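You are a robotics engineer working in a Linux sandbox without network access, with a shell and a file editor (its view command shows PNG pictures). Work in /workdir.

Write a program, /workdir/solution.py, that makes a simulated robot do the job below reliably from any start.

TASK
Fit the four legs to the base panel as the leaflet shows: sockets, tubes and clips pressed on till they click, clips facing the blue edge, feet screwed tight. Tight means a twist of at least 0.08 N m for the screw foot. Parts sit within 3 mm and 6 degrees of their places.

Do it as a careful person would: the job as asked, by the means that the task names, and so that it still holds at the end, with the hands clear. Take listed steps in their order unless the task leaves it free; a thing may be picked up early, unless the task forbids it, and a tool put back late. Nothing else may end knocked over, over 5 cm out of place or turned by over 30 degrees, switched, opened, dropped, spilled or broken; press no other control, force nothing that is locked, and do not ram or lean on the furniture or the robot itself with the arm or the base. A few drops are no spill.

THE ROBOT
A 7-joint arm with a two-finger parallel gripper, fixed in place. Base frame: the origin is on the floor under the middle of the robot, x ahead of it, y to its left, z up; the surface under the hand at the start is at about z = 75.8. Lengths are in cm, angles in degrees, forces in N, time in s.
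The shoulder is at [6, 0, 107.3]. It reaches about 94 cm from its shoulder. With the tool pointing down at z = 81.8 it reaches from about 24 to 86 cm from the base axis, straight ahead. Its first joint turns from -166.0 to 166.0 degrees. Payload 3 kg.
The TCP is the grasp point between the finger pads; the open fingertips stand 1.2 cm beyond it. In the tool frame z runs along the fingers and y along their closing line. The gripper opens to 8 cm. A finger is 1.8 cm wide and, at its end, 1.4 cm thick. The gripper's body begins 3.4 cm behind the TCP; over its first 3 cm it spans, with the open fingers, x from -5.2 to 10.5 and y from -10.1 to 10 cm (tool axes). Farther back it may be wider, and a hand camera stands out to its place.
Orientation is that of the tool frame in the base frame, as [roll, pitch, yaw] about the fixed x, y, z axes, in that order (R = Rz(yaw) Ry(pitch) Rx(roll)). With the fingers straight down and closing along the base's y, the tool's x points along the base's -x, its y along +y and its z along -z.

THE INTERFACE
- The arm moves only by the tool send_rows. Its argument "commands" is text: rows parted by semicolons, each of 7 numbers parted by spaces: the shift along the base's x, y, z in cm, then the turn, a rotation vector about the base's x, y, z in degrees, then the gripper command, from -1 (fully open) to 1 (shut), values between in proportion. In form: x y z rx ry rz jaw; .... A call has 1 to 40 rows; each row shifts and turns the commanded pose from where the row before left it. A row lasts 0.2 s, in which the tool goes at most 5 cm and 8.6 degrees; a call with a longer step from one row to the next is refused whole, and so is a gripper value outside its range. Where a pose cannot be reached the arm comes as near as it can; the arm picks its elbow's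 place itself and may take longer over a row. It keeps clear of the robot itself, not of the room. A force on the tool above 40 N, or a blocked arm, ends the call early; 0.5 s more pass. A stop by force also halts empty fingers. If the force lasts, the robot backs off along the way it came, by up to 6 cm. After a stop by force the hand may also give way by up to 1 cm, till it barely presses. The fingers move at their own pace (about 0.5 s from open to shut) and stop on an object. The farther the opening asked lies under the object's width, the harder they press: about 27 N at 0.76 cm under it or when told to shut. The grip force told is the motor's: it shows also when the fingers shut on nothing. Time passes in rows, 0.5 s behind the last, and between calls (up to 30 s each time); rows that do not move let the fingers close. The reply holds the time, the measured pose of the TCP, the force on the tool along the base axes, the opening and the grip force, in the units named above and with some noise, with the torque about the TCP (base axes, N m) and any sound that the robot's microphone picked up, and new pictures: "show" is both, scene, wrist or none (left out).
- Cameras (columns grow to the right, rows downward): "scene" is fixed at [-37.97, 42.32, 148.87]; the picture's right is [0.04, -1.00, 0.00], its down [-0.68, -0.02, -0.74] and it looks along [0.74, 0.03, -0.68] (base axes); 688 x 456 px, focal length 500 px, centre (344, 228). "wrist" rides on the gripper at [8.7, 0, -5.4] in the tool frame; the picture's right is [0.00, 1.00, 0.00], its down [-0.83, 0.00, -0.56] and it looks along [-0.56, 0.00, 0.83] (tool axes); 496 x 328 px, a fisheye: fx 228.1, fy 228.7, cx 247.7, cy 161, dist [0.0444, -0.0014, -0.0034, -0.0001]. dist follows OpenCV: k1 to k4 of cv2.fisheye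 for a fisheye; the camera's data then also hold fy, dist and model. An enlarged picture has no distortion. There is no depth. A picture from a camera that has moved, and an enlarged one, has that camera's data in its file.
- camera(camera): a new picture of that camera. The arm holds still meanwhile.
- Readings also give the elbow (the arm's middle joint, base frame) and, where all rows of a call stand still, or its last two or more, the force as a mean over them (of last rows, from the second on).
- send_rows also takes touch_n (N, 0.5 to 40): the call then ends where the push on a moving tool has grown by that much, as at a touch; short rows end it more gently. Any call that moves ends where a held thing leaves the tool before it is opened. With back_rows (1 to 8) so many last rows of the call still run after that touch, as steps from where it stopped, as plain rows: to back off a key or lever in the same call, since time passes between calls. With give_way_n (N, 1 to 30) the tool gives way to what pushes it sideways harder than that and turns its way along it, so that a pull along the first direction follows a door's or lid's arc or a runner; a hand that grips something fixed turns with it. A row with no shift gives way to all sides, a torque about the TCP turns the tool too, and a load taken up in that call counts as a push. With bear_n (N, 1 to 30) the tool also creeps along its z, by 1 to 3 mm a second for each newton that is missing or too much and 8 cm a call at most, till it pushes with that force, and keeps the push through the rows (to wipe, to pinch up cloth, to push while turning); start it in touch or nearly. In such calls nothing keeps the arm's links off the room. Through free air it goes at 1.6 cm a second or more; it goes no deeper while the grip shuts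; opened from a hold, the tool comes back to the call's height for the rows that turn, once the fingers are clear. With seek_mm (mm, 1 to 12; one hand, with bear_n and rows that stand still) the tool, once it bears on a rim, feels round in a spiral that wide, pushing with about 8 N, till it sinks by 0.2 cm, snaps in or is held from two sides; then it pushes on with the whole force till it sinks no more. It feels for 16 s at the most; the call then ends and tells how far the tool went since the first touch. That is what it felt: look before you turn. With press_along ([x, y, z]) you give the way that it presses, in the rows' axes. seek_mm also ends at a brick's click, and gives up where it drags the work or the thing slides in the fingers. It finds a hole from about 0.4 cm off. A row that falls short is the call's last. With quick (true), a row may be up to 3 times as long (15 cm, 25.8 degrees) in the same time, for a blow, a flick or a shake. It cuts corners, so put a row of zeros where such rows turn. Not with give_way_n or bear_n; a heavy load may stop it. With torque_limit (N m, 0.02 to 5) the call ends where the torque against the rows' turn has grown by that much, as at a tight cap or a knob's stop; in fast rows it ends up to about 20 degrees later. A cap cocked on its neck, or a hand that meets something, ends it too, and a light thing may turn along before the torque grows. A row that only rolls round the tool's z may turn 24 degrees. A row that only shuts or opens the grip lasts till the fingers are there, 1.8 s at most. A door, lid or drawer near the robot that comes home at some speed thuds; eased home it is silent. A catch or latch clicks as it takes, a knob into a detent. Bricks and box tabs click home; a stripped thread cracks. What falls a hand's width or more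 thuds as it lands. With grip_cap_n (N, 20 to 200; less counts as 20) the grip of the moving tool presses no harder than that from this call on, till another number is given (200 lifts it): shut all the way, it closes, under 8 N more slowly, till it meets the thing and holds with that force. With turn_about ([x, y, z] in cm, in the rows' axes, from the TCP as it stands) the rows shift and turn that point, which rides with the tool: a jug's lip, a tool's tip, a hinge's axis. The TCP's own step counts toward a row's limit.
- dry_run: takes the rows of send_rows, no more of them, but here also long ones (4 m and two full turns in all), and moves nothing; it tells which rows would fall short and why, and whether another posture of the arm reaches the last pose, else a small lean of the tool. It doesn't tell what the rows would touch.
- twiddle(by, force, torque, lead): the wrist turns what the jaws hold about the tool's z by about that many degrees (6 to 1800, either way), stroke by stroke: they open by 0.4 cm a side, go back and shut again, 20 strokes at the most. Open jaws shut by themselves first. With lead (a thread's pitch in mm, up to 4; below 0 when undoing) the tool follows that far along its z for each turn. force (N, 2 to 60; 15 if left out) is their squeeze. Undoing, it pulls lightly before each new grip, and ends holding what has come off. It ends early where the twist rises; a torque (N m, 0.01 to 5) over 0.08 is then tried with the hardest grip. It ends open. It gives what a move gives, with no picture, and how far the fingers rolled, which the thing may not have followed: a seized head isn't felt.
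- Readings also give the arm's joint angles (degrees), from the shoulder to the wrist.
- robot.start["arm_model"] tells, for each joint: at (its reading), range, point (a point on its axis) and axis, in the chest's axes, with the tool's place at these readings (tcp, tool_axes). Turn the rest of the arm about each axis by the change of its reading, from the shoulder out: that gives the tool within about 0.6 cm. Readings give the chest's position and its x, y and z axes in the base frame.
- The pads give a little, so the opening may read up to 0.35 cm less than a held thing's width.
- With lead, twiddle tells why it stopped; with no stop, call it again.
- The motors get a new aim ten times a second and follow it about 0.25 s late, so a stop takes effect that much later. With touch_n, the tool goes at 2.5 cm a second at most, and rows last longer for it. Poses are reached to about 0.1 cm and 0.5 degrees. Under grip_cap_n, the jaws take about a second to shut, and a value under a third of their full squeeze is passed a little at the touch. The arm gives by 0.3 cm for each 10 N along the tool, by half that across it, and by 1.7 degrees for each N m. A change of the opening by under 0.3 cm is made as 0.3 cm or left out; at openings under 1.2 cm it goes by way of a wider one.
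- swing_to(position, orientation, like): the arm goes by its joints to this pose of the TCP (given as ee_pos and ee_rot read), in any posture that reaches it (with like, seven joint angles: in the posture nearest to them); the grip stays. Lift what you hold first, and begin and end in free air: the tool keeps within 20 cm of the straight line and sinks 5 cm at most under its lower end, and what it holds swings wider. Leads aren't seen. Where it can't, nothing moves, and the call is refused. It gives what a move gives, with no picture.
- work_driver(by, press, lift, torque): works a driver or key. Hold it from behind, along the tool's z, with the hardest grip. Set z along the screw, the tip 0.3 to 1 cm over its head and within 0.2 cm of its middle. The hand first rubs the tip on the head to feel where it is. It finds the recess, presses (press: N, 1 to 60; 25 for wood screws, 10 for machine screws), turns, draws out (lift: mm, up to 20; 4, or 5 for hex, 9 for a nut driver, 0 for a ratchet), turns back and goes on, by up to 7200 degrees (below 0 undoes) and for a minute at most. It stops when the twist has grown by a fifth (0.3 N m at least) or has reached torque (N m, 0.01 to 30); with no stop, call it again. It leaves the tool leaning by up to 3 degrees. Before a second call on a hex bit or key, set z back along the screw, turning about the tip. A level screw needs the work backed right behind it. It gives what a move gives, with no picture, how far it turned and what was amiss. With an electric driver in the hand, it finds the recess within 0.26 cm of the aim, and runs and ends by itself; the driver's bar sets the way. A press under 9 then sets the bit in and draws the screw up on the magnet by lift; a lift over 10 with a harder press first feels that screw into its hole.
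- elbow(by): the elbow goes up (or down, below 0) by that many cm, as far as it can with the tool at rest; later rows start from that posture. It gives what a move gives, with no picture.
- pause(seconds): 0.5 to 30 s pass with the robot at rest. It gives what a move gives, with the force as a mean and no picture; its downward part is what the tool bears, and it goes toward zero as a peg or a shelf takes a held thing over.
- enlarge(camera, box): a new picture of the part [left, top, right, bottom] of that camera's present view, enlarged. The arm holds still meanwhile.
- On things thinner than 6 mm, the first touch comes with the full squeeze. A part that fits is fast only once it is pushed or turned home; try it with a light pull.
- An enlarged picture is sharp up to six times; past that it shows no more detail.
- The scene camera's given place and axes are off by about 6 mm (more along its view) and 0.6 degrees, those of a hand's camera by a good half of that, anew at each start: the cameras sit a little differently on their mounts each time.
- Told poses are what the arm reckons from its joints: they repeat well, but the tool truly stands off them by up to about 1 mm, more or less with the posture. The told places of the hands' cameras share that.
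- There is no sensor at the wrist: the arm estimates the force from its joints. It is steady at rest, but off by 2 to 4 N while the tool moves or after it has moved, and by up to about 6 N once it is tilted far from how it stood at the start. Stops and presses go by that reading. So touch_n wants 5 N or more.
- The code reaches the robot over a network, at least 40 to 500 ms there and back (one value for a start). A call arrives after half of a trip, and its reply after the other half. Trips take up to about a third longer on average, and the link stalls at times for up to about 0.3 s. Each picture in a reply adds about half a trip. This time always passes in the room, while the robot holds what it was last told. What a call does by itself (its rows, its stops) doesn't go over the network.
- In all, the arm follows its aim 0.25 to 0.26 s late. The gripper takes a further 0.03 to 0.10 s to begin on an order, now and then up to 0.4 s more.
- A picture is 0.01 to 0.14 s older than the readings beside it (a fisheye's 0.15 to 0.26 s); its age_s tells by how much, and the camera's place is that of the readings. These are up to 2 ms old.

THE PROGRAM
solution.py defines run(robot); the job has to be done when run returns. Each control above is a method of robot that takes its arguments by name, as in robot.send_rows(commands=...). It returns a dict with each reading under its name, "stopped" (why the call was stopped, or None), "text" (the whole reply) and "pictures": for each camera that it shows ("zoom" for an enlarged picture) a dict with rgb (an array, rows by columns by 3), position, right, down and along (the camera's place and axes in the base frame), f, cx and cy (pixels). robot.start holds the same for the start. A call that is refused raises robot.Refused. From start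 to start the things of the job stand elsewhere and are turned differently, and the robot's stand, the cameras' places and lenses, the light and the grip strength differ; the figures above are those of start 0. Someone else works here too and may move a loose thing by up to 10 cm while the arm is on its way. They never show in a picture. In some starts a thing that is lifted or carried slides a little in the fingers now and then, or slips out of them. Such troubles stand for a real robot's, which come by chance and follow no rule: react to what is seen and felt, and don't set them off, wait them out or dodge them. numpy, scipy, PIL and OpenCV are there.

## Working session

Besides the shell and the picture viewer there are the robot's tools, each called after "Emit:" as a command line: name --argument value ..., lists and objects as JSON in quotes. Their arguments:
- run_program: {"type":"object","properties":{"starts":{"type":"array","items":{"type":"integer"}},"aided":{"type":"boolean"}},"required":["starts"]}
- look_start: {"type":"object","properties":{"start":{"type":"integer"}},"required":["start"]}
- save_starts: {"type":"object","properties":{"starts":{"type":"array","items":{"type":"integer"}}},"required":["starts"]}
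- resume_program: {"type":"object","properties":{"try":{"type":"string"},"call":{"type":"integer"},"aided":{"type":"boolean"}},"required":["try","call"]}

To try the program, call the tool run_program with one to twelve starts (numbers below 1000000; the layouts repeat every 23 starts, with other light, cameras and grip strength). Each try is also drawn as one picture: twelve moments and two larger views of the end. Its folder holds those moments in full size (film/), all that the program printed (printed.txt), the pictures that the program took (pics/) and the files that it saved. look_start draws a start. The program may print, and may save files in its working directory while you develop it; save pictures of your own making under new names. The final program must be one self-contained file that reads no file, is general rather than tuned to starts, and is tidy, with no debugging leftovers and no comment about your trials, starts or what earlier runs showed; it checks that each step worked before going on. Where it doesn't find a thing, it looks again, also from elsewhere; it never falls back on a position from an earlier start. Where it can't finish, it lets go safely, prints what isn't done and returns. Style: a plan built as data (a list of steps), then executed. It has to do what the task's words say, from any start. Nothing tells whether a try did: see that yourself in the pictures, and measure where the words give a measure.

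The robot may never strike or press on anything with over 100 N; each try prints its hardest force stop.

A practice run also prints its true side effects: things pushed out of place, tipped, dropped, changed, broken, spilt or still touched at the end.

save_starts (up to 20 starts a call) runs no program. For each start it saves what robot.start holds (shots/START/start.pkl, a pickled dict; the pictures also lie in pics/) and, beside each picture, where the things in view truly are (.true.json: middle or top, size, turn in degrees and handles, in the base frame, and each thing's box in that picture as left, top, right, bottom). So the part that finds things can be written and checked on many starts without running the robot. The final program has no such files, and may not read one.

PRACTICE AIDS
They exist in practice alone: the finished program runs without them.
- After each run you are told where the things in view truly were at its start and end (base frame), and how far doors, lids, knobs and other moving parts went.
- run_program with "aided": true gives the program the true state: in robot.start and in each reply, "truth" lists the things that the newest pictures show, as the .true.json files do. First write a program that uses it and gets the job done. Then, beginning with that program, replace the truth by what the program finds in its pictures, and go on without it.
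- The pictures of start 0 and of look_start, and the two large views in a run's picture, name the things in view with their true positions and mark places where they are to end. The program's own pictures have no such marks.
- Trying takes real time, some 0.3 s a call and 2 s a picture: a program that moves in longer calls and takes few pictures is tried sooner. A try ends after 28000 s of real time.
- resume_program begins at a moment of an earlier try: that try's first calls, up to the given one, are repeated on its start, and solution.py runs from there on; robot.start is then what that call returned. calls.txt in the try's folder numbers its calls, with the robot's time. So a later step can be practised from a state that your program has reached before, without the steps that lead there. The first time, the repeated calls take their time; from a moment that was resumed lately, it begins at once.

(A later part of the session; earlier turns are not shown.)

```bash
cd /workdir; ls; wc -l src/*.py; cat dev/mk; cat src/00_base.py src/10_shapes.py
```

```text
dev
pics
runs
shots
solution.py
src
start0
  109 src/00_base.py
  214 src/10_shapes.py
  232 src/20_view.py
  119 src/30_fit.py
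  217 src/35_find.py
  155 src/40_arm.py
  217 src/50_motion.py
  204 src/60_plan.py
  506 src/70_job.py
 1973 total
#!/bin/bash
cd /workdir; for f in src/*.py; do cat $f; echo; echo; done | python -c "
import sys,re
s=re.sub(r'\n{4,}','\n\n\n',sys.stdin.read()).rstrip()+'\n'
open('solution.py','w').write(s)"
if [ "$1" != clean ]; then cat dev/dbg.py "$@" >> solution.py; fi; python -c "import ast;ast.parse(open('/workdir/solution.py').read())"
"""Fits four legs (socket, tube, clip, screw foot) to a base panel.

The hand camera is calibrated on the panel's holes, the table is surveyed, and a list of steps is
worked off. Each step looks at its part, plans a grip, measures the part in the hand, fits it and
checks the result. Lengths are in cm, forces in N, angles in degrees; poses are 4 x 4 matrices.
"""
import heapq
import itertools
import math
from collections.abc import Callable
from contextlib import suppress
from dataclasses import dataclass, replace
from functools import cached_property, lru_cache

import cv2
import numpy as np
from scipy.ndimage import minimum_filter
from scipy.optimize import least_squares
from scipy.sparse.csgraph import dijkstra
from scipy.spatial import cKDTree
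from scipy.spatial.transform import Rotation

TABLE_Z = 74.0
PANEL_Z = 75.8
X, Y, Z = np.eye(3)

# Panel frame: origin on its top, amid the legs; x leads away from the blue edge.
LEG_PLACES = np.array([[8.2, 15.0, 0], [8.2, -15.0, 0], [-8.2, 15.0, 0], [-8.2, -15.0, 0]])
PEG_PLACES = np.array([[a, b, 0] for a in (-1.6, 1.6) for b in (-1.6, 1.6)])
HOLE_PLACES = (LEG_PLACES[:, None] + PEG_PLACES).reshape(-1, 3)


class Trouble(Exception):
    """An action did not work out; the step may be tried again."""


# ---------------------------------------------------------------- geometry

def unit(v):
    v = np.asarray(v, float)
    return v / np.maximum(np.linalg.norm(v, axis=-1, keepdims=True), 1e-12)


def pose(position=(0, 0, 0), rotation=None):
    result = np.eye(4)
    result[:3, 3] = position
    if rotation is not None:
        result[:3, :3] = rotation
    return result


def shift(x=0.0, y=0.0, z=0.0):
    return pose((x, y, z))


def turn(axis, degrees):
    return pose(rotation=Rotation.from_rotvec(unit(axis) * math.radians(degrees)).as_matrix())


def twist(vector):
    """The pose for a shift and a rotation vector (radians)."""
    return pose(vector[:3], Rotation.from_rotvec(vector[3:6]).as_matrix())


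def frame(position, z_axis, x_hint):
    z_axis = unit(z_axis)
    y_axis = unit(np.cross(z_axis, x_hint))
    return pose(position, np.column_stack([np.cross(y_axis, z_axis), y_axis, z_axis]))


def inverse(matrix):
    return np.linalg.inv(matrix)


def apply(matrix, points):
    return np.asarray(points, float) @ np.swapaxes(matrix[..., :3, :3], -1, -2) + (
        matrix[:3, 3] if matrix.ndim == 2 else matrix[..., None, :3, 3])


def moved(matrix, offset):
    result = np.array(matrix)
    result[..., :3, 3] += offset
    return result


def heading(degrees):
    return np.array([math.cos(math.radians(degrees)), math.sin(math.radians(degrees)), 0.0])


def bearing(vector):
    return math.degrees(math.atan2(vector[1], vector[0]))


def angle_between(a, b):
    return np.degrees(np.arccos(np.clip(np.sum(unit(a) * unit(b), axis=-1), -1, 1)))


def roll_pitch_yaw(matrix):
    yaw = bearing(matrix[:3, 0])
    rest = turn(Z, -yaw) @ matrix
    return [bearing([rest[1, 1], -rest[1, 2]]), bearing([rest[0, 0], -rest[2, 0]]), yaw]


def difference(start, end):
    """Shift and rotation vector (degrees, base axes) that lead from one pose to another."""
    rotation = Rotation.from_matrix(end[:3, :3] @ start[:3, :3].T)
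    return end[:3, 3] - start[:3, 3], np.degrees(rotation.as_rotvec())


# ---------------------------------------------------------------- shapes

class Solid:
    """A box, or a cylinder about its z, less any hollows."""

    def __init__(self, low, high, is_round=False, hollows=(), at=None):
        low, high = np.array(low, float), np.array(high, float)
        self.pose = (np.eye(4) if at is None else at) @ pose((low + high) / 2)
        self.back = inverse(self.pose)
        self.half, self.is_round, self.hollows = (high - low) / 2, is_round, hollows

    def distance(self, points):
        local = np.abs(apply(self.back, points))
        if self.is_round:
            gaps = [np.hypot(local[..., 0], local[..., 1]) - self.half[0], local[..., 2] - self.half[2]]
        else:
            gaps = [local[..., axis] - self.half[axis] for axis in range(3)]
        distance = np.sqrt(sum(np.maximum(gap, 0) ** 2 for gap in gaps))
        distance += np.minimum(np.maximum.reduce(gaps), 0)
        for hollow in self.hollows:
            distance = np.maximum(distance, -hollow.distance(points))
        return distance

    def span(self, eye, rays):
        """How far along each ray the outer form is entered and left."""
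        start, way = apply(self.back, eye), rays @ self.pose[:3, :3]
        way = np.where(np.abs(way) < 1e-9, 1e-9, way)
        first, second = (-self.half - start) / way, (self.half - start) / way
        enter, leave = np.minimum(first, second), np.maximum(first, second)
        if not self.is_round:
            return enter.max(-1), leave.min(-1)
        square = (way[..., :2] ** 2).sum(-1)
        middle = -(way[..., :2] @ start[:2]) / square
        root = middle ** 2 - (start[:2] @ start[:2] - self.half[0] ** 2) / square
        reach = np.where(root > 0, np.sqrt(np.abs(root)), -1e6)
        return np.maximum(middle - reach, enter[..., 2]), np.minimum(middle + reach, leave[..., 2])

    def hit(self, eye, rays):
        enter, leave = self.span(eye, rays)
        gaps = [hollow.span(eye, rays) for hollow in self.hollows]
        for gap_start, gap_end in gaps * len(gaps):
            enter = np.where((gap_start <= enter) & (enter < gap_end), gap_end, enter)
        return np.where((enter < leave) & (leave > 0), enter, np.inf)

    def skin(self, spacing):
        """Points all over the surface."""
        ticks = [np.linspace(-h, h, int(np.ceil(2 * h / spacing)) + 1) for h in self.half]
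        points = np.stack(np.meshgrid(*ticks, indexing="ij"), -1).reshape(-1, 3)
        points = points[(np.abs(points) > self.half - 1e-6).any(1)]
        if self.is_round:
            points[:, :2] = unit(points[:, :2]) * np.abs(points[:, :2]).max(1, keepdims=True)
        points = apply(self.pose, points)
        return points[self.distance(points) < 0.01]


def cylinder(radius, bottom, top, hollows=(), at=None):
    return Solid((-radius, -radius, bottom), (radius, radius, top), True, hollows, at)


def rim(radius, z, at=(0, 0, 0), arc=(0, 360), spacing=0.3):
    """Points and tangents along a level circle."""
    count = max(8, int(math.radians(arc[1] - arc[0]) * radius / spacing))
    angles = np.radians(arc[0] + (arc[1] - arc[0]) * (np.arange(count) + 0.5) / count)
    c, s, zero = np.cos(angles), np.sin(angles), np.zeros(count)
    return np.column_stack([radius * c + at[0], radius * s + at[1], zero + z, -s, c, zero])


def line(start, end, spacing=0.3):
    start, end = np.array(start, float), np.array(end, float)
    count = max(2, int(np.linalg.norm(end - start) / spacing))
    points = start + (end - start) * ((np.arange(count) + 1) / (count + 1))[:, None]
    return np.hstack([points, np.tile(unit(end - start), (count, 1))])


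def box_edges(low, high, spacing=0.3):
    corners = list(itertools.product(*zip(low, high)))
    return [line(a, b, spacing) for a, b in itertools.combinations(corners, 2)
            if sum(p != q for p, q in zip(a, b)) == 1]


class Shape:
    """Solids for clearance and sight, with the edges and round flanks that pictures show."""

    def __init__(self, name, solids, edges=(), flanks=(), shade="any"):
        self.name, self.solids, self.flanks, self.shade = name, solids, flanks, shade
        self.edges = np.vstack(edges) if len(edges) else np.zeros((0, 6))
        corners = np.vstack([apply(solid.pose, solid.half * list(itertools.product((-1, 1), repeat=3)))
                             for solid in solids])
        self.bounds = Solid(corners.min(0), corners.max(0))
        self.middle = self.bounds.pose[:3, 3]

    def distance(self, points):
        return np.minimum.reduce([solid.distance(points) for solid in self.solids])

    def hit(self, eye, rays):
        return np.minimum.reduce([solid.hit(eye, rays) for solid in self.solids])

    @cached_property
    def skin(self):
        return np.vstack([solid.skin(0.6) for solid in self.solids])


SOCKET_HEIGHT, PEG_LENGTH, SOCKET_FLOOR = 3.9, 1.1, 1.5
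TUBE_LENGTH, TUBE_RADIUS = 11.5, 1.55
CLIP_HEIGHT = 2.4
FOOT_HEIGHT, STEM_LENGTH = 5.2, 2.6
BLOCK_HEIGHT = 3.2

SOCKET = Shape(
    "socket",
    [Solid((-2.8, -2.8, PEG_LENGTH), (2.8, 2.8, SOCKET_FLOOR)),
     cylinder(2.05, SOCKET_FLOOR, SOCKET_HEIGHT, [cylinder(1.63, 1.0, 4.5), cylinder(1.8, 3.65, 4.5)])]
    + [cylinder(0.38, 0, PEG_LENGTH, at=pose(place)) for place in PEG_PLACES]
    + [Solid((2.0, -0.11, SOCKET_FLOOR), (2.5, 0.11, 3.0), at=turn(Z, a)) for a in (45, 135, 225, 315)],
    box_edges((-2.78, -2.78, 1.17), (2.78, 2.78, 1.46))
    + [rim(2.04, SOCKET_HEIGHT), rim(1.8, SOCKET_HEIGHT), rim(1.63, 3.6, spacing=0.6)],
    [(2.04, SOCKET_FLOOR, SOCKET_HEIGHT)], "grey")

# The tube's threaded mouth is on top.
TUBE = Shape(
    "tube",
    [cylinder(TUBE_RADIUS, 0, TUBE_LENGTH, [cylinder(1.07, 8, 12), cylinder(1.23, TUBE_LENGTH - 0.16, 12)])],
    [rim(1.53, 0.05), rim(1.545, TUBE_LENGTH - 0.04), rim(1.07, TUBE_LENGTH - 0.16), rim(1.23, TUBE_LENGTH)],
    [(1.535, 0, TUBE_LENGTH)], "black")

# The clip's gap opens along its x; the plate is on the other side.
CLIP = Shape(
    "clip",
    [cylinder(2.04, 0, CLIP_HEIGHT, [cylinder(1.64, -1, 3), Solid((0, -0.93, -1), (3, 0.93, 3))]),
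     Solid((-3.0, -2.3, 0), (-2.6, 2.3, CLIP_HEIGHT)), Solid((-2.6, -0.69, 0.3), (-1.9, 0.69, 2.1))],
    box_edges((-2.98, -2.28, 0.03), (-2.62, 2.28, 2.37))
    + [rim(radius, z, arc=(31, 329)) for radius in (1.64, 2.04) for z in (0, CLIP_HEIGHT)]
    + [line((1.42, side * 0.82, z), (1.77, side * 1.02, z), 0.12) for side in (-1, 1) for z in (0, CLIP_HEIGHT)],
    [(2.04, 0, CLIP_HEIGHT)], "white")

FOOT = Shape(
    "foot",
    [cylinder(0.85, 0, 0.25), cylinder(1.0, 0.25, STEM_LENGTH), cylinder(1.58, STEM_LENGTH, 4.0),
     cylinder(2.65, 4.0, FOOT_HEIGHT - 0.05)],
    [rim(0.85, 0.03), rim(1.58, STEM_LENGTH + 0.03), rim(2.65, 4.0), rim(2.65, FOOT_HEIGHT - 0.1)],
    [(1.0, 0.3, STEM_LENGTH), (1.58, STEM_LENGTH, 4.0), (2.65, 4.0, FOOT_HEIGHT)], "black")

BLOCK = Shape(
    "block", [Solid((-14, -3.3, 0), (14, 3.3, BLOCK_HEIGHT))],
    box_edges((-14, -3.3, 0), (14, 3.3, BLOCK_HEIGHT), 0.6), shade="wood")

PANEL = Shape(
    "panel",
    [Solid((-14.3, -20, -1.8), (13.2, 20, 0)), Solid((-17.3, -1.5, -1.8), (-13.3, 1.5, 0.9))]
    + [Solid((12.1, y - 1.5, -1.8), (16.3, y + 1.5, 0.9)) for y in (-6.1, 6.1)])

HOLES = Shape("holes", [Solid((-4, -4, -1), (4, 4, 0))], [rim(0.41, 0, place, spacing=0.15) for place in PEG_PLACES])

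# The leaflet leans back on its stand; its lower edge and its view from above make it out.
LEAN = shift(z=0.5) @ turn(Y, 30)
LEAFLET = Shape(
    "leaflet", [Solid((0, -21.2, 0), (0.3, 21.2, 30.2), at=LEAN), Solid((0, -21.2, 0), (19, 21.2, 0.4)),
                Solid((7, -21.2, 0), (19, 21.2, 10))],
    [line(apply(LEAN, (0, *start)), apply(LEAN, (0, *end)), spacing) for start, end, spacing in (
        ((-6.3, 2.1), (-19.0, 2.1), 0.4), ((-6.3, 10.85), (-19.0, 10.85), 0.4), ((-6.3, 2.1), (-6.3, 10.85), 0.4),
        ((-19.0, 2.1), (-19.0, 10.85), 0.4), ((-21.0, 0.1), (21.0, 0.1), 1.0))])

# The room in the panel's frame: the table's top and what lies behind and beside it.
TABLE_X, TABLE_Y = (-21.0, 54.0), (-65.0, 65.0)
OVER_TABLE = Shape("table", [Solid((TABLE_X[0], TABLE_Y[0], -10), (TABLE_X[1], TABLE_Y[1], 100))])
WALLS = Shape("walls", [Solid((55, -150, -80), (80, 150, 150)), Solid((-150, -110, -80), (80, -74, 150))])


def hand_shape(opening):
    """The gripper with its camera, in the tool's frame."""
    solids = []
    for side in (np.eye(4), turn(Z, 180)):
        at = side @ shift(y=opening / 2)
        solids += [Solid((-0.9, 0, -0.9), (0.9, 1.5, 1.2), at=at),
                   Solid((-1.0, 0.4, -1.7), (1.0, 2.0, -0.9), at=at),
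                   Solid((-1.1, 0.8, -3.4), (1.1, 2.6, -1.7), at=at)]
    return Shape("hand", solids + HAND_BODY)


HAND_BODY = [
    Solid((-2.1, -10.1, -6.0), (2.1, 10.1, -3.4)), Solid((-3.0, -10.2, -11.5), (3.0, 10.2, -6.0)),
    Solid((-5.2, -2.2, -8.8), (-2.7, 2.2, -4.2)), Solid((7.5, -1.5, -8.3), (11.1, 1.5, -4.4)),
    Solid((3.0, -0.7, -10.3), (7.5, 0.7, -6.3)), cylinder(4.6, -28.0, -10.5),
    Solid((3.0, -2.2, -15.5), (11.5, 2.2, -11.0), at=turn(Z, -45))]

# The hand camera in the tool's frame (right, down, along), and its fisheye lens.
CAMERA = pose((8.7, 0, -5.4), np.array([[0, 1, 0], [-0.827, 0, -0.562], [-0.562, 0, 0.827]]).T)


@dataclass(eq=False)
class Thing:
    shape: Shape
    pose: np.ndarray
    score: float = 1.0
    fitted: bool = False
    ends_known: bool = False
    failures: int = 0

    @property
    def middle(self):
        return apply(self.pose, self.shape.middle)

    @property
    def base(self):
        """The height of its lowest point."""
        return apply(self.pose, self.shape.skin)[:, 2].min()

    def distance(self, points):
        return self.shape.distance(apply(inverse(self.pose), points))

    def hit(self, eye, rays):
        return self.shape.hit(apply(inverse(self.pose), eye), rays @ self.pose[:3, :3])
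```

```bash
cd /workdir; cat src/40_arm.py src/50_motion.py
```

```text
# ---------------------------------------------------------------- the arm as a model

# Balls round the forearm and the wrist: link, place (back, aside and out from the wrist's middle), radius.
ARM_BALLS = np.array([(4, 0, 0, 0, 6.5), (4, 0, 8, 0, 5.5), (4, 8, 7.5, 0, 5.0), (4, 16, 4, 0, 6.0),
                      (4, 24, 0, 0, 7.0), (4, 32, 0, 0, 7.0), (5, 0, 0, 4.4, 5.8)])


class Chain:
    """Kinematics for many postures at once."""

    def __init__(self, start):
        model = start["arm_model"]
        chest = pose(start["chest position"], np.array(start["chest axes"], float).T)
        self.at = np.array(model["at"], float)
        self.low, self.high = np.array(model["range"], float).T
        self.points = apply(chest, model["point"])
        self.axes = unit(np.array(model["axis"], float) @ chest[:3, :3].T)
        self.tool = chest @ pose(model["tcp"], Rotation.from_matrix(np.array(model["tool_axes"]).T).as_matrix())
        self.shoulder = self.points[1]
        self.crosses = np.array([np.cross(np.eye(3), axis) for axis in self.axes])
        wrist, forearm, across = self.points[5], self.axes[4], self.axes[5]
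        outward = unit(np.cross(np.cross(self.axes[6], self.points[6] - wrist), self.axes[6]))
        self.centres = np.array([wrist - back * forearm + side * across + out * outward
                                 for _, back, side, out, _ in ARM_BALLS])

    def links(self, joints):
        """How each link has moved from the model's posture."""
        angles = np.radians(np.atleast_2d(joints) - self.at)[..., None, None]
        own = np.tile(np.eye(4), angles.shape[:2] + (1, 1))
        own[..., :3, :3] += np.sin(angles) * self.crosses + (1 - np.cos(angles)) * (self.crosses @ self.crosses)
        own[..., :3, 3] = self.points - (own[..., :3, :3] @ self.points[..., None])[..., 0]
        for index in range(1, 7):
            own[:, index] = own[:, index - 1] @ own[:, index]
        return own

    def tool_at(self, joints):
        return self.links(joints)[:, 6] @ self.tool

    def balls_at(self, joints):
        return apply(self.links(joints)[:, ARM_BALLS[:, 0].astype(int)], self.centres[:, None])[:, :, 0]

    def error_and_jacobian(self, joints, targets):
        """Both with turns weighted as shifts of a point 20 cm out."""
        links = self.links(joints)
        tool = links[:, 6] @ self.tool
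        axes = (links[..., :3, :3] @ self.axes[..., None])[..., 0]
        points = (links[..., :3, :3] @ self.points[..., None])[..., 0] + links[..., :3, 3]
        jacobian = np.concatenate([np.cross(axes, tool[:, None, :3, 3] - points), 20 * axes], -1)
        rotation = Rotation.from_matrix(targets[:, :3, :3] @ tool[:, :3, :3].transpose(0, 2, 1))
        error = np.hstack([targets[:, :3, 3] - tool[:, :3, 3], 20 * rotation.as_rotvec()])
        return error, jacobian.transpose(0, 2, 1)

    def strain(self, joints):
        """How awkward a posture is (a twisted arm, joints near their ends), and its slope."""
        twist_weights = np.array([0, 0, 1 / 50, 0, 1 / 110, 0, 0]) ** 2
        over = np.maximum(joints - self.high + 25, 0) - np.maximum(self.low + 25 - joints, 0)
        return ((twist_weights * joints ** 2 + (over / 16) ** 2).sum(-1),
                2 * twist_weights * joints + 2 * over / 16 ** 2)

    def solve(self, targets, seeds, rounds=40, relax=True):
        """Joint angles for tool poses, and whether they are met. `relax` also eases the posture."""
        joints = np.array(np.broadcast_to(seeds, (len(targets), 7)), float)
        low, high = self.low + 5, self.high - 5
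        low[3] = 30.0
        for count in range(rounds):
            error, jacobian = self.error_and_jacobian(joints, targets)
            error *= np.minimum(1, 14 / (np.linalg.norm(error, axis=1, keepdims=True) + 1e-9))
            ease = np.zeros_like(joints)
            if relax and count < rounds - 8:
                ease = -np.clip(4.0 * self.strain(joints)[1], -0.08, 0.08)
            wanted = error - (jacobian @ ease[..., None])[..., 0]
            normal = jacobian @ jacobian.transpose(0, 2, 1) + (4.0 if count < rounds - 12 else 0.3) * np.eye(6)
            step = ease + (jacobian.transpose(0, 2, 1) @ np.linalg.solve(normal, wanted[..., None]))[..., 0]
            joints += np.clip(np.degrees(step), -20, 20)
            joints[:, :6] = np.clip(joints[:, :6], low[:6], high[:6])
            if relax:
                middle = (low[6] + high[6]) / 2
                joints[:, 6] = (joints[:, 6] - middle + 180) % 360 - 180 + middle
        error, _ = self.error_and_jacobian(joints, targets)
        return joints, (np.linalg.norm(error, axis=1) < 0.05) & (joints[:, 6] > low[6]) & (joints[:, 6] < high[6])

    def reach(self, targets):
        """The easiest posture for each tool pose, and its strain (infinite if out of reach)."""
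        targets = np.reshape(targets, (-1, 4, 4))
        wrists = targets[:, :3, 3] - 20.7 * targets[:, :3, 2] - self.shoulder
        best, strain = np.zeros((len(targets), 7)), np.full(len(targets), np.inf)
        close = np.linalg.norm(wrists, axis=1) < 81
        for roll in (0, 70, -70):
            todo = np.nonzero(close & (strain > 1.5))[0]
            if len(todo):
                seeds = np.tile([0.0, 25, 0, 95, roll, 55, 0], (len(todo), 1))
                seeds[:, 0] = np.degrees(np.arctan2(wrists[todo, 1], wrists[todo, 0]))
                rest = self.tool_at(seeds)[:, :3, :3].transpose(0, 2, 1) @ targets[todo, :3, :3]
                seeds[:, 6] = np.degrees(np.arctan2(rest[:, 1, 0] - rest[:, 0, 1], rest[:, 0, 0] + rest[:, 1, 1]))
                joints, met = self.solve(targets[todo], seeds)
                value = np.where(met, self.strain(joints)[0] + (np.maximum(55 - joints[:, 3], 0) / 15) ** 2, np.inf)
                better = value < strain[todo]
                best[todo[better]], strain[todo[better]] = joints[better], value[better]
        return best, strain

    def follow(self, joints, targets):
        """The postures along a series of near tool poses, or None if one is not reached."""
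        postures = []
        for target in targets:
            solution, met = self.solve(target[None], joints, rounds=8, relax=False)
            if not met[0] or np.abs(solution[0] - joints).max() > 45:
                return None
            joints = solution[0]
            postures.append(joints)
        return np.array(postures)


def gap_to(things, points, radii=0.0, enough=3.0):
    """The least gap between points (or balls) and things, counted up to `enough`."""
    radii = np.broadcast_to(radii, points.shape[:-1]).ravel()
    points = points.reshape(-1, 3)
    least = enough
    for thing in things:
        reach = np.linalg.norm(thing.shape.bounds.half) + enough
        near = ((points - thing.middle) ** 2).sum(1) < (reach + radii) ** 2
        if near.any():
            least = min(least, (thing.distance(points[near]) - radii[near]).min())
    return least


class Body:
    """The hand at one opening, with its load, for tests of clearance."""

    skins = {}

    def __init__(self, chain, opening, load=None):
        key = round(opening, 1)
        if key not in self.skins:
            solids = hand_shape(key).solids
            self.skins[key] = np.vstack([solid.skin(0.6) for solid in solids[:6]]
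                                        + [solid.skin(1.3) for solid in solids[6:9]]
                                        + [solid.skin(1.8) for solid in solids[9:]])
        self.chain, self.points = chain, self.skins[key]
        if load is not None:
            self.points = np.vstack([self.points, apply(load.pose, load.shape.skin)])

    def hand_gap(self, things, tools, enough=3.0):
        points = apply(np.reshape(tools, (-1, 4, 4)), self.points)
        from_column = np.hypot(*(points - self.chain.shoulder).T[:2]).min() - 13.0
        return min(points[..., 2].min() - TABLE_Z, from_column, gap_to(things, points, enough=enough))

    def arm_gap(self, things, joints, enough=3.0):
        balls, radii = self.chain.balls_at(joints), ARM_BALLS[:, 4]
        return min((balls[..., 2] - radii).min() - TABLE_Z, gap_to(things, balls, radii, enough))

    def gap(self, things, joints, enough=3.0):
        return min(self.arm_gap(things, joints, enough),
                   self.hand_gap(things, self.chain.tool_at(joints), enough))


# ---------------------------------------------------------------- the arm itself

class Arm:
    """Drives the robot and keeps its last readings."""

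    def __init__(self, robot):
        self.robot, self.chain = robot, Chain(robot.start)
        self.mount = np.eye(4)
        self.jaw = -1.0
        self.load, self.load_width = None, 0.0
        self.table = None
        self.sounds = []
        self.note(robot.start)

    def note(self, reply):
        self.reply = reply
        self.pose = pose(reply["ee_pos"], Rotation.from_euler("xyz", reply["ee_rot"], degrees=True).as_matrix())
        self.joints = np.array(reply["joint angles"], float)
        self.opening = float(reply["gripper_width"])
        self.force = np.array(reply.get("mean force", reply["force"]), float)
        self.sounds += [row for row in reply["text"].splitlines() if row.startswith("heard")]
        return reply

    def call(self, name, **arguments):
        try:
            self.note(getattr(self.robot, name)(**arguments))
        except self.robot.Refused as refusal:
            raise Trouble(f"{name} was refused: {refusal}") from refusal
        if self.load and self.opening < 0.4 * self.load_width:
            self.load = None
            raise Trouble("the part slipped out of the fingers")
        return self.reply

    def body(self):
        return Body(self.chain, self.opening if self.load else 4 * (1 - self.jaw), self.load)

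    def rows(self, steps, **options):
        """Sends rows of shifts and turns; tells whether they ran to their end."""
        rows = [" ".join(f"{value:.4f}" for value in (*step, self.jaw)) for step in steps]
        for first in range(0, len(rows), 40):
            reply = self.call("send_rows", commands="; ".join(rows[first:first + 40]), **options)
            if reply["stopped"] or "leant" in reply["text"]:
                return False
        return True

    def rest(self, count=2):
        return self.rows([np.zeros(6)] * count)

    def glide(self, target, pace=2.0, rest=1, **options):
        """Moves in a straight line, by at most `pace` cm a row."""
        offset, rotation = difference(self.pose, target)
        count = max(1, math.ceil(max(np.linalg.norm(offset) / pace, np.linalg.norm(rotation) / 6)))
        return self.rows([np.append(offset, rotation) / count] * count + [np.zeros(6)] * rest, **options)

    def settle_at(self, target, within=0.06):
        """Glides to a pose and takes out what is left of the error."""
        for _ in range(3):
            if not self.glide(target, pace=1.5, rest=2):
                raise Trouble(f"the arm was stopped: {self.reply['stopped']}")
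            offset, rotation = difference(self.pose, target)
            if np.linalg.norm(offset) < within and np.linalg.norm(rotation) < within * 10:
                return
        if np.linalg.norm(offset) > 0.4:
            raise Trouble("the arm fell short")

    def feel_along(self, target, pace=0.5):
        """Glides to a pose unless something is in the way; tells whether it got there."""
        before = self.force
        way = unit(target[:3, 3] - self.pose[:3, 3])
        for _ in range(5):
            if self.glide(target, pace, rest=2, touch_n=9):
                return (before - self.force) @ way < 9
            self.rest(3)
            if (before - self.force) @ way > 6:
                break
        return False

    def has_clicked(self):
        return any("snap" in sound or "click" in sound for sound in self.sounds)

    def press(self, lowest, unloaded):
        """Pushes down step by step, at most to the height `lowest`; eases off and tells whether it clicked."""
        while not self.has_clicked() and self.force[2] - unloaded < 30 and self.pose[2, 3] > lowest:
            if not self.rows([[0, 0, -0.15, 0, 0, 0], np.zeros(6), np.zeros(6)]):
                break
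        self.rows([[0, 0, 0.03 * max(self.force[2] - unloaded - 2, 0), 0, 0, 0], np.zeros(6), np.zeros(6)])
        return self.has_clicked()

    def seek(self):
        """Feels round for the opening under a part that bears on a rim."""
        self.rows([np.zeros(6)] * 2, bear_n=8, seek_mm=4, press_along=[0, 0, -1])

    def open_to(self, width):
        self.jaw = float(np.clip(1 - width / 4, -1, 1))
        self.rest(1)

    def swing(self, joints):
        target = self.chain.tool_at(joints)[0]
        reply = self.call(
            "swing_to", position=target[:3, 3].tolist(), like=[float(angle) for angle in joints],
            orientation=roll_pitch_yaw(target))
        if reply["stopped"]:
            raise Trouble(f"the swing was stopped: {reply['stopped']}")

    def is_clear(self, body, things, ends, gaps):
        """Whether the way between two postures keeps off the things, and a load over the table."""
        tools = self.chain.tool_at(ends)
        length = np.linalg.norm(tools[1, :3, 3] - tools[0, :3, 3]) + 0.25 * np.abs(ends[1] - ends[0]).max()
        count = int(length / 2.5) + 2
        for share in sorted(np.arange(1, count) / count, key=lambda value: abs(value - 0.5)):
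            joints = ends[0] + share * (ends[1] - ends[0])
            needed = min(2.0, gaps[0] - 0.3 + 0.15 * share * length, gaps[1] - 0.3 + 0.15 * (1 - share) * length)
            if self.load and self.table.distance(apply(self.chain.tool_at(joints)[0], self.load.middle)) > 0:
                return False
            if body.gap(things, joints) < needed:
                return False
        return True

    def route(self, goal, things):
        """Postures that lead to a goal clear of all things, or None."""
        body = self.body()
        postures = np.array([self.joints, goal])
        gaps = np.array([body.gap(things, joints) for joints in postures])
        if self.is_clear(body, things, postures, gaps):
            return postures
        seeds = np.vstack([postures, postures.mean(0)])
        tools = self.chain.tool_at(seeds)
        inward = unit((self.chain.shoulder - tools[:, :3, 3]) * [1, 1, 0])
        steps = ((5, 0), (11, 0), (5, 7), (12, 10), (20, 3), (26, 16), (5, -7), (14, -12))
        detours, met = self.chain.solve(np.vstack([moved(tools, up * Z + back * inward) for up, back in steps]),
                                        np.tile(seeds, (len(steps), 1)), rounds=16, relax=False)
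        detours = detours[met]
        room = np.array([body.gap(things, joints) for joints in detours])
        postures, gaps = np.vstack([postures, detours[room > 2]]), np.append(gaps, room[room > 2])
        places = self.chain.tool_at(postures)[:, :3, 3]
        lengths = np.linalg.norm(places - places[:, None], axis=-1)
        lengths += 0.25 * np.abs(postures - postures[:, None]).max(-1) + 4
        lengths[0, 1] = lengths[1, 0] = np.inf
        passed = set()
        for _ in range(80):
            before = dijkstra(lengths, indices=1, return_predecessors=True)[1]
            if before[0] < 0:
                break
            stops = [0]
            while stops[-1] != 1:
                stops.append(before[stops[-1]])
            for first, second in zip(stops, stops[1:]):
                if (first, second) not in passed and not self.is_clear(
                        body, things, postures[[first, second]], gaps[[first, second]]):
                    lengths[first, second] = lengths[second, first] = np.inf
                    break
                passed.add((first, second))
            else:
                return postures[stops]
        return None

    def travel(self, goal, things):
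        """Swings to a posture; tells whether there was a clear way."""
        postures = self.route(goal, things)
        for first, second in zip(postures, postures[1:]) if postures is not None else ():
            count = math.ceil((np.abs(second - first) / [40, 40, 60, 60, 70, 70, 170]).max() - 0.01)
            for index in range(count):
                self.swing(first + (second - first) * (index + 1) / count)
        return postures is not None

    def come_to(self, joints, tools, things):
        """Travels to the last of some tool poses that lead away from a posture."""
        postures = self.chain.follow(joints, tools)
        if postures is None or not self.travel(postures[-1], things):
            raise Trouble("there is no clear way for the arm")
        self.settle_at(tools[-1], 0.15)

    def picture(self, point, radius):
        """An enlarged picture from the hand camera of a ball about a point."""
        local = apply(inverse(self.pose @ CAMERA), point)
        distance, aside = np.linalg.norm(local), math.hypot(local[0], local[1])
        lens = self.robot.start["pictures"]["wrist"]
        off_axis = math.atan2(aside, local[2])
        middle = lens["f"] * off_axis * (1 + 0.04 * off_axis ** 2) * local[:2] / max(aside, 1e-6)
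        half = max(lens["f"] * 0.95 * math.atan(radius / distance), 36)
        rows, columns = np.shape(lens["rgb"])[:2]
        column, row = np.clip(middle + [lens["cx"], lens["cy"]], 30, [columns - 30, rows - 30])
        box = [max(column - half, 0), max(row - half, 0), min(column + half, columns), min(row + half, rows)]
        reply = self.robot.enlarge(camera="wrist", box=[int(value) for value in box])
        return View(reply["pictures"]["zoom"], self.mount, self.pose, self.opening)

    def look(self, point, radius, eyes, things, turned=None):
        """A picture from the best of the places `eyes`, a list of (place, cost); None if none will do."""
        if not eyes:
            return None
        tools, costs = [], []
        for eye, cost in eyes:
            for roll in range(0, 360, 30):
                camera = frame(eye, point - eye, heading(roll + 90) + 0.01 * Z) @ turn(X, -10)
                tool = camera @ inverse(CAMERA)
                tools.append(tool)
                off = 0 if turned is None else angle_between(heading(roll), heading(turned))
                costs.append(cost + (angle_between(tool[:3, 2], -Z) / 60) ** 2 + (off / 25) ** 2)
        joints, strain = self.chain.reach(tools)
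        costs = np.array(costs) + strain + np.abs(joints - self.joints) @ [0.4, 0.4, 1, 0.4, 1, 0.5, 0.6] / 100
        body = self.body()
        free = (index for index in np.argsort(costs)[:np.isfinite(costs).sum()][:200]
                if body.gap(things, joints[index]) >= 2.2)
        for index in itertools.islice(free, 5):
            if self.travel(joints[index], things):
                self.rest(1)
                return self.picture(point, radius)
        return None


def eyes_over(point, distance, slants=(0, 15, 30, 45), ideal=0, headings=range(0, 360, 30)):
    """Camera places around a point, the dearer the more their slant differs from the ideal."""
    return [(point + distance * (math.cos(math.radians(slant)) * Z + math.sin(math.radians(slant)) * heading(way)),
             (abs(slant - ideal) / 15) ** 1.5)
            for slant in slants for way in (headings if slant else [0])]
```

```bash
cd /workdir; cat src/60_plan.py
```

```text
# ---------------------------------------------------------------- planning grips

DOWN = pose(rotation=np.diag([-1.0, 1.0, -1.0]))
APPROACH, LIFT = 6.0, 3.5
ARM_MARGIN = 0.8
TOO_DEAR = 16.0


@dataclass(eq=False)
class Grip:
    """The tool's pose in a part's frame. Grips of one `kind` differ by a symmetry of the part."""
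    pose: np.ndarray
    width: float
    cost: float = 0.0
    kind: tuple = None
    for_fitting: bool = True


def grip_at(height, way, tilt, back=0.0, aside=0.0):
    """The hand comes from the heading `way`, tilted from the part's axis with its camera on top."""
    return shift(z=height) @ turn(Z, way) @ shift(back, aside) @ turn(Y, tilt) @ DOWN


def both_ways(tilts):
    return sorted({sign * tilt for tilt in tilts for sign in (1, -1)})


def socket_grips():
    for way, tilt, back in itertools.product(range(0, 360, 15), (-30, -15, 0, 15, 25, 35, 45), (0, 0.6)):
        on_ribs = (0, 0.5, 5, 6, 5, 0.5)[way % 90 // 15]
        cost = on_ribs + (tilt / 30) ** 2 + 5 * back + 0.3 * (tilt < 0)
        yield Grip(grip_at(3.25, way, tilt, back), 4.1, cost, (way % 90, tilt, back))


def tube_grips():
    tilts = both_ways((0, 20, 35, 45, 55, 65, 78, 90, 102, 115, 125, 135))
    for height, way, tilt, back in itertools.product(
            (0.6, 1.3, 2.5, 4.0, 5.5, 7.0, 8.2, 9.2, 10.2, 10.9), range(0, 360, 10), tilts, (0, 0.6)):
        cost = ((abs(tilt) - 60) / 45) ** 2 + 0.15 * abs(height - 9) + 2 * back + 0.6 * (tilt < 0)
        fitting = not back and (4 <= height < 10.5 and 40 < tilt < 110 or 9 < height < 10.5 and -80 < tilt < 40)
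        yield Grip(grip_at(height, way, tilt, back * np.sign(tilt)), 3.1, cost + 2 * (abs(height - 5.75) > 5),
                   (height, tilt, back), fitting)


def clip_grips():
    """Across the ring, from plate to gap, and across the plate; the clip may be either way up."""
    flip = shift(z=CLIP_HEIGHT) @ turn(X, 180)
    for tilt in (-30, 0, 20, 35, 42, 50, 60, 70):
        cost, height = ((tilt - 50) / 40) ** 2, 1.8 if tilt < 55 else 1.5
        choices = [(way, back, 0, 4.08, abs((way + 90) % 180 - 90) / 20 + back)
                   for way in (160, 170, 180, 190, 200, 340, 0, 20) for back in (0, 0.5, 0.9)]
        choices += [(way, back, aside, 4.77, 0.5 + back)
                    for way, aside in ((90, 0.615), (270, -0.615)) for back in (0.3, 0.7, 1.0, 1.4)]
        choices += [(180, 2.8, 0, 4.6, 4.0), (0, -2.8, 0, 4.6, 4.0)]
        for way, back, aside, width, extra in choices:
            for side in (np.eye(4), flip):
                yield Grip(side @ grip_at(height, way, tilt, back, aside), width, cost + extra,
                           (way, tilt, back), tilt >= 35 and 80 < way < 280)


def foot_grips():
    for way, tilt, back in itertools.product(range(0, 360, 10), both_ways((0, 15, 25, 35, 45, 55, 67, 80)), (0, 0.6)):
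        cost = min((tilt / 20) ** 2, 3 + abs(tilt) / 40) + 5 * back + 0.3 * (tilt < 0)
        yield Grip(grip_at(4.7, way, tilt, back), 5.3, cost, (tilt, back), not back)


GRIPS = {SOCKET: list(socket_grips()), TUBE: list(tube_grips()), CLIP: list(clip_grips()), FOOT: list(foot_grips())}


@dataclass(eq=False)
class Plan:
    """How a part is taken or let go: the tool's path from outside, and the posture at its end."""
    cost: float
    part: Thing
    grip: Grip
    joints: np.ndarray
    opening: float
    path: list

    @property
    def tool(self):
        return self.path[-1]


def between(start, end, spacing=1.5):
    """Poses along a straight shift."""
    offset = end[:3, 3] - start[:3, 3]
    return [moved(start, share * offset) for share in np.linspace(0, 1, int(np.linalg.norm(offset) / spacing) + 2)]


class Planner:
    def __init__(self, chain):
        self.chain = chain

    def judge(self, part, grip, joints, things, rise):
        """Cost and opening for going in open and out with the part, or the other way round."""
        tool = part.pose @ grip.pose
        backs, ups = between(tool, tool @ shift(z=-APPROACH)), between(tool, moved(tool, rise * Z))
        shut = Body(self.chain, grip.width + 0.5)
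        if gap_to([part], apply(tool, shut.points)) < 0.1 or shut.hand_gap(things, tool, 0.2) < 0.15:
            return None
        gap = min(shut.hand_gap(things, ups, 1.5), shut.arm_gap(things, joints) - ARM_MARGIN)
        if gap < 0.15:
            return None
        verdicts = []
        for play in (2.0, 1.2, 0.7):
            opening = min(grip.width + play, 8)
            least = min(gap, Body(self.chain, opening).hand_gap(things, backs, 1.5))
            verdicts.append((0.6 / play ** 2 + 0.6 / least - 0.55 if least > 0.15 else np.inf, opening))
            if least >= gap:
                break
        for line in (backs, ups) if min(verdicts)[0] < np.inf else ():
            postures = self.chain.follow(joints, [line[len(line) // 2], line[-1]])
            if postures is None or shut.arm_gap(things, postures) < ARM_MARGIN:
                return None
        return min(verdicts) if min(verdicts)[0] < np.inf else None

    def plans(self, parts, grips, things, rise=LIFT, costs=0.0, skip=lambda part, grip: False, limit=TOO_DEAR):
        """Ways to take, or to set down, one of the parts with one of the grips; the best come first."""
        if not parts or not grips:
            return
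        tools = (np.array([part.pose for part in parts])[:, None] @ np.array([grip.pose for grip in grips]))
        costs = (np.reshape(costs, (-1, 1)) + [grip.cost for grip in grips] + (6 * tools[..., 2, 1]) ** 2).ravel()
        tools = tools.reshape(-1, 4, 4)
        corners = np.array([[x, y, -3.4] for x in (-2, 2) for y in (-10, 10)]
                           + [[-5, 0, -4.3], [11, 0, -4.5], [0, 2.5, 1.2], [0, -2.5, 1.2]])
        lowest = (tools[:, 2, :3] @ corners.T).min(1) + tools[:, 2, 3]
        usable = np.nonzero((lowest > TABLE_Z) & (tools[:, 2, 2] < 0.25) & (costs < limit))[0]
        order, waiting = usable[np.argsort(costs[usable], kind="stable")], []

        def pair(index):
            return parts[index // len(grips)], grips[index % len(grips)]

        while len(order) or waiting:
            if len(order) and (not waiting or costs[order[0]] < waiting[0][0]):
                batch, order = [index for index in order[:150] if not skip(*pair(index))], order[150:]
                for index, joints, strain in zip(batch, *self.chain.reach(tools[batch])):
                    if (cost := costs[index] + min(strain, 4 + strain / 4)) < limit:
                        heapq.heappush(waiting, (cost, index, joints, None))
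                continue
            cost, index, joints, opening = heapq.heappop(waiting)
            part, grip = pair(index)
            if skip(part, grip):
                continue
            if opening is not None:
                yield Plan(cost, part, grip, joints, opening, [tools[index] @ shift(z=-APPROACH), tools[index]])
            elif verdict := self.judge(part, grip, joints, [thing for thing in things if thing is not part], rise):
                if cost + verdict[0] < limit:
                    heapq.heappush(waiting, (cost + verdict[0], index, joints, verdict[1]))

    def shoves(self, tube, grips, things):
        """Ways to roll a lying tube off its neighbour between the fingertips and then to grip it."""
        others = [thing for thing in things if thing is not tube]
        across = unit(np.cross(tube.pose[:3, 2], Z))
        rolled = [replace(tube, pose=moved(tube.pose, way * across)) for way in (1.3, -1.3, 2.1, -2.1)]
        rolled = [part for part in rolled if gap_to(others, apply(part.pose, TUBE.skin)) > 0.5]
        for plan in self.plans(rolled, grips, others, costs=4.0):
            body = Body(self.chain, plan.opening)
            shallow = moved(plan.tool, (tube.middle[2] + 0.55 - apply(plan.tool, body.points)[:, 2].min()) * Z)
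            start = moved(shallow, tube.middle - plan.part.middle)
            path = [start @ shift(z=1.5 - APPROACH), start, shallow, plan.tool]
            swept = [tool for ends in zip(path, path[1:]) for tool in between(*ends, 0.7)]
            if body.hand_gap(others, swept) > 0.15 and self.chain.follow(plan.joints, path[::-1]) is not None:
                yield replace(plan, part=tube, path=path)

    def picks(self, part, grips, things, skip=lambda part, grip: False):
        """Ways to take a part, with a shove only if there is none without."""
        plain = False
        for plan in self.plans([part], grips, things, skip=skip):
            plain = True
            yield plan
        if not plain and part.shape is TUBE and abs(part.pose[2, 2]) < 0.1:
            level = [grip for grip in grips if abs((part.pose @ grip.pose)[2, 1]) < 0.1]
            yield from (plan for plan in self.shoves(part, level, things) if not skip(part, plan.grip))

    @staticmethod
    def priced(search, grips, most):
        """The grips of the kinds that a search comes up with, each at the cost of its best plan."""
        best = {}
        for plan in search(lambda part, grip: grip.kind in best):
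            best[plan.grip.kind] = plan
            if len(best) >= most:
                break
        return [replace(grip, cost=best[grip.kind].cost) for grip in grips if grip.kind in best], best

    def fitting_grips(self, goal, things, rise):
        """The grips with which a part can be brought to its seat."""
        grips = [grip for grip in GRIPS[goal.shape] if grip.for_fitting]
        return self.priced(lambda skip: self.plans([goal], grips, things, rise, skip=skip), grips, 50)[0]

    def staging(self, part, finals, stages, costs, things):
        """The best way to set a part down where one of the final grips can take it: (pick, stage)."""
        grips = [replace(grip, cost=grip.cost / 3) for grip in GRIPS[part.shape]]
        firsts, picks = self.priced(lambda skip: self.picks(part, grips, things, skip), grips, 25)
        others = [thing for thing in things if thing is not part]
        tried, options = set(), []
        for regrip in self.plans(stages if firsts else [], finals, others, costs=costs,
                                 skip=lambda stage, grip: stage in tried):
            tried.add(regrip.part)
            if place := next(self.plans([regrip.part], firsts, others, limit=2 * TOO_DEAR), None):
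                options.append((regrip.cost + place.cost, picks[place.grip.kind], regrip.part))
            if len(options) >= 6 or len(tried) >= 60:
                break
        return min(options, key=lambda option: option[0])[1:] if options else None
```

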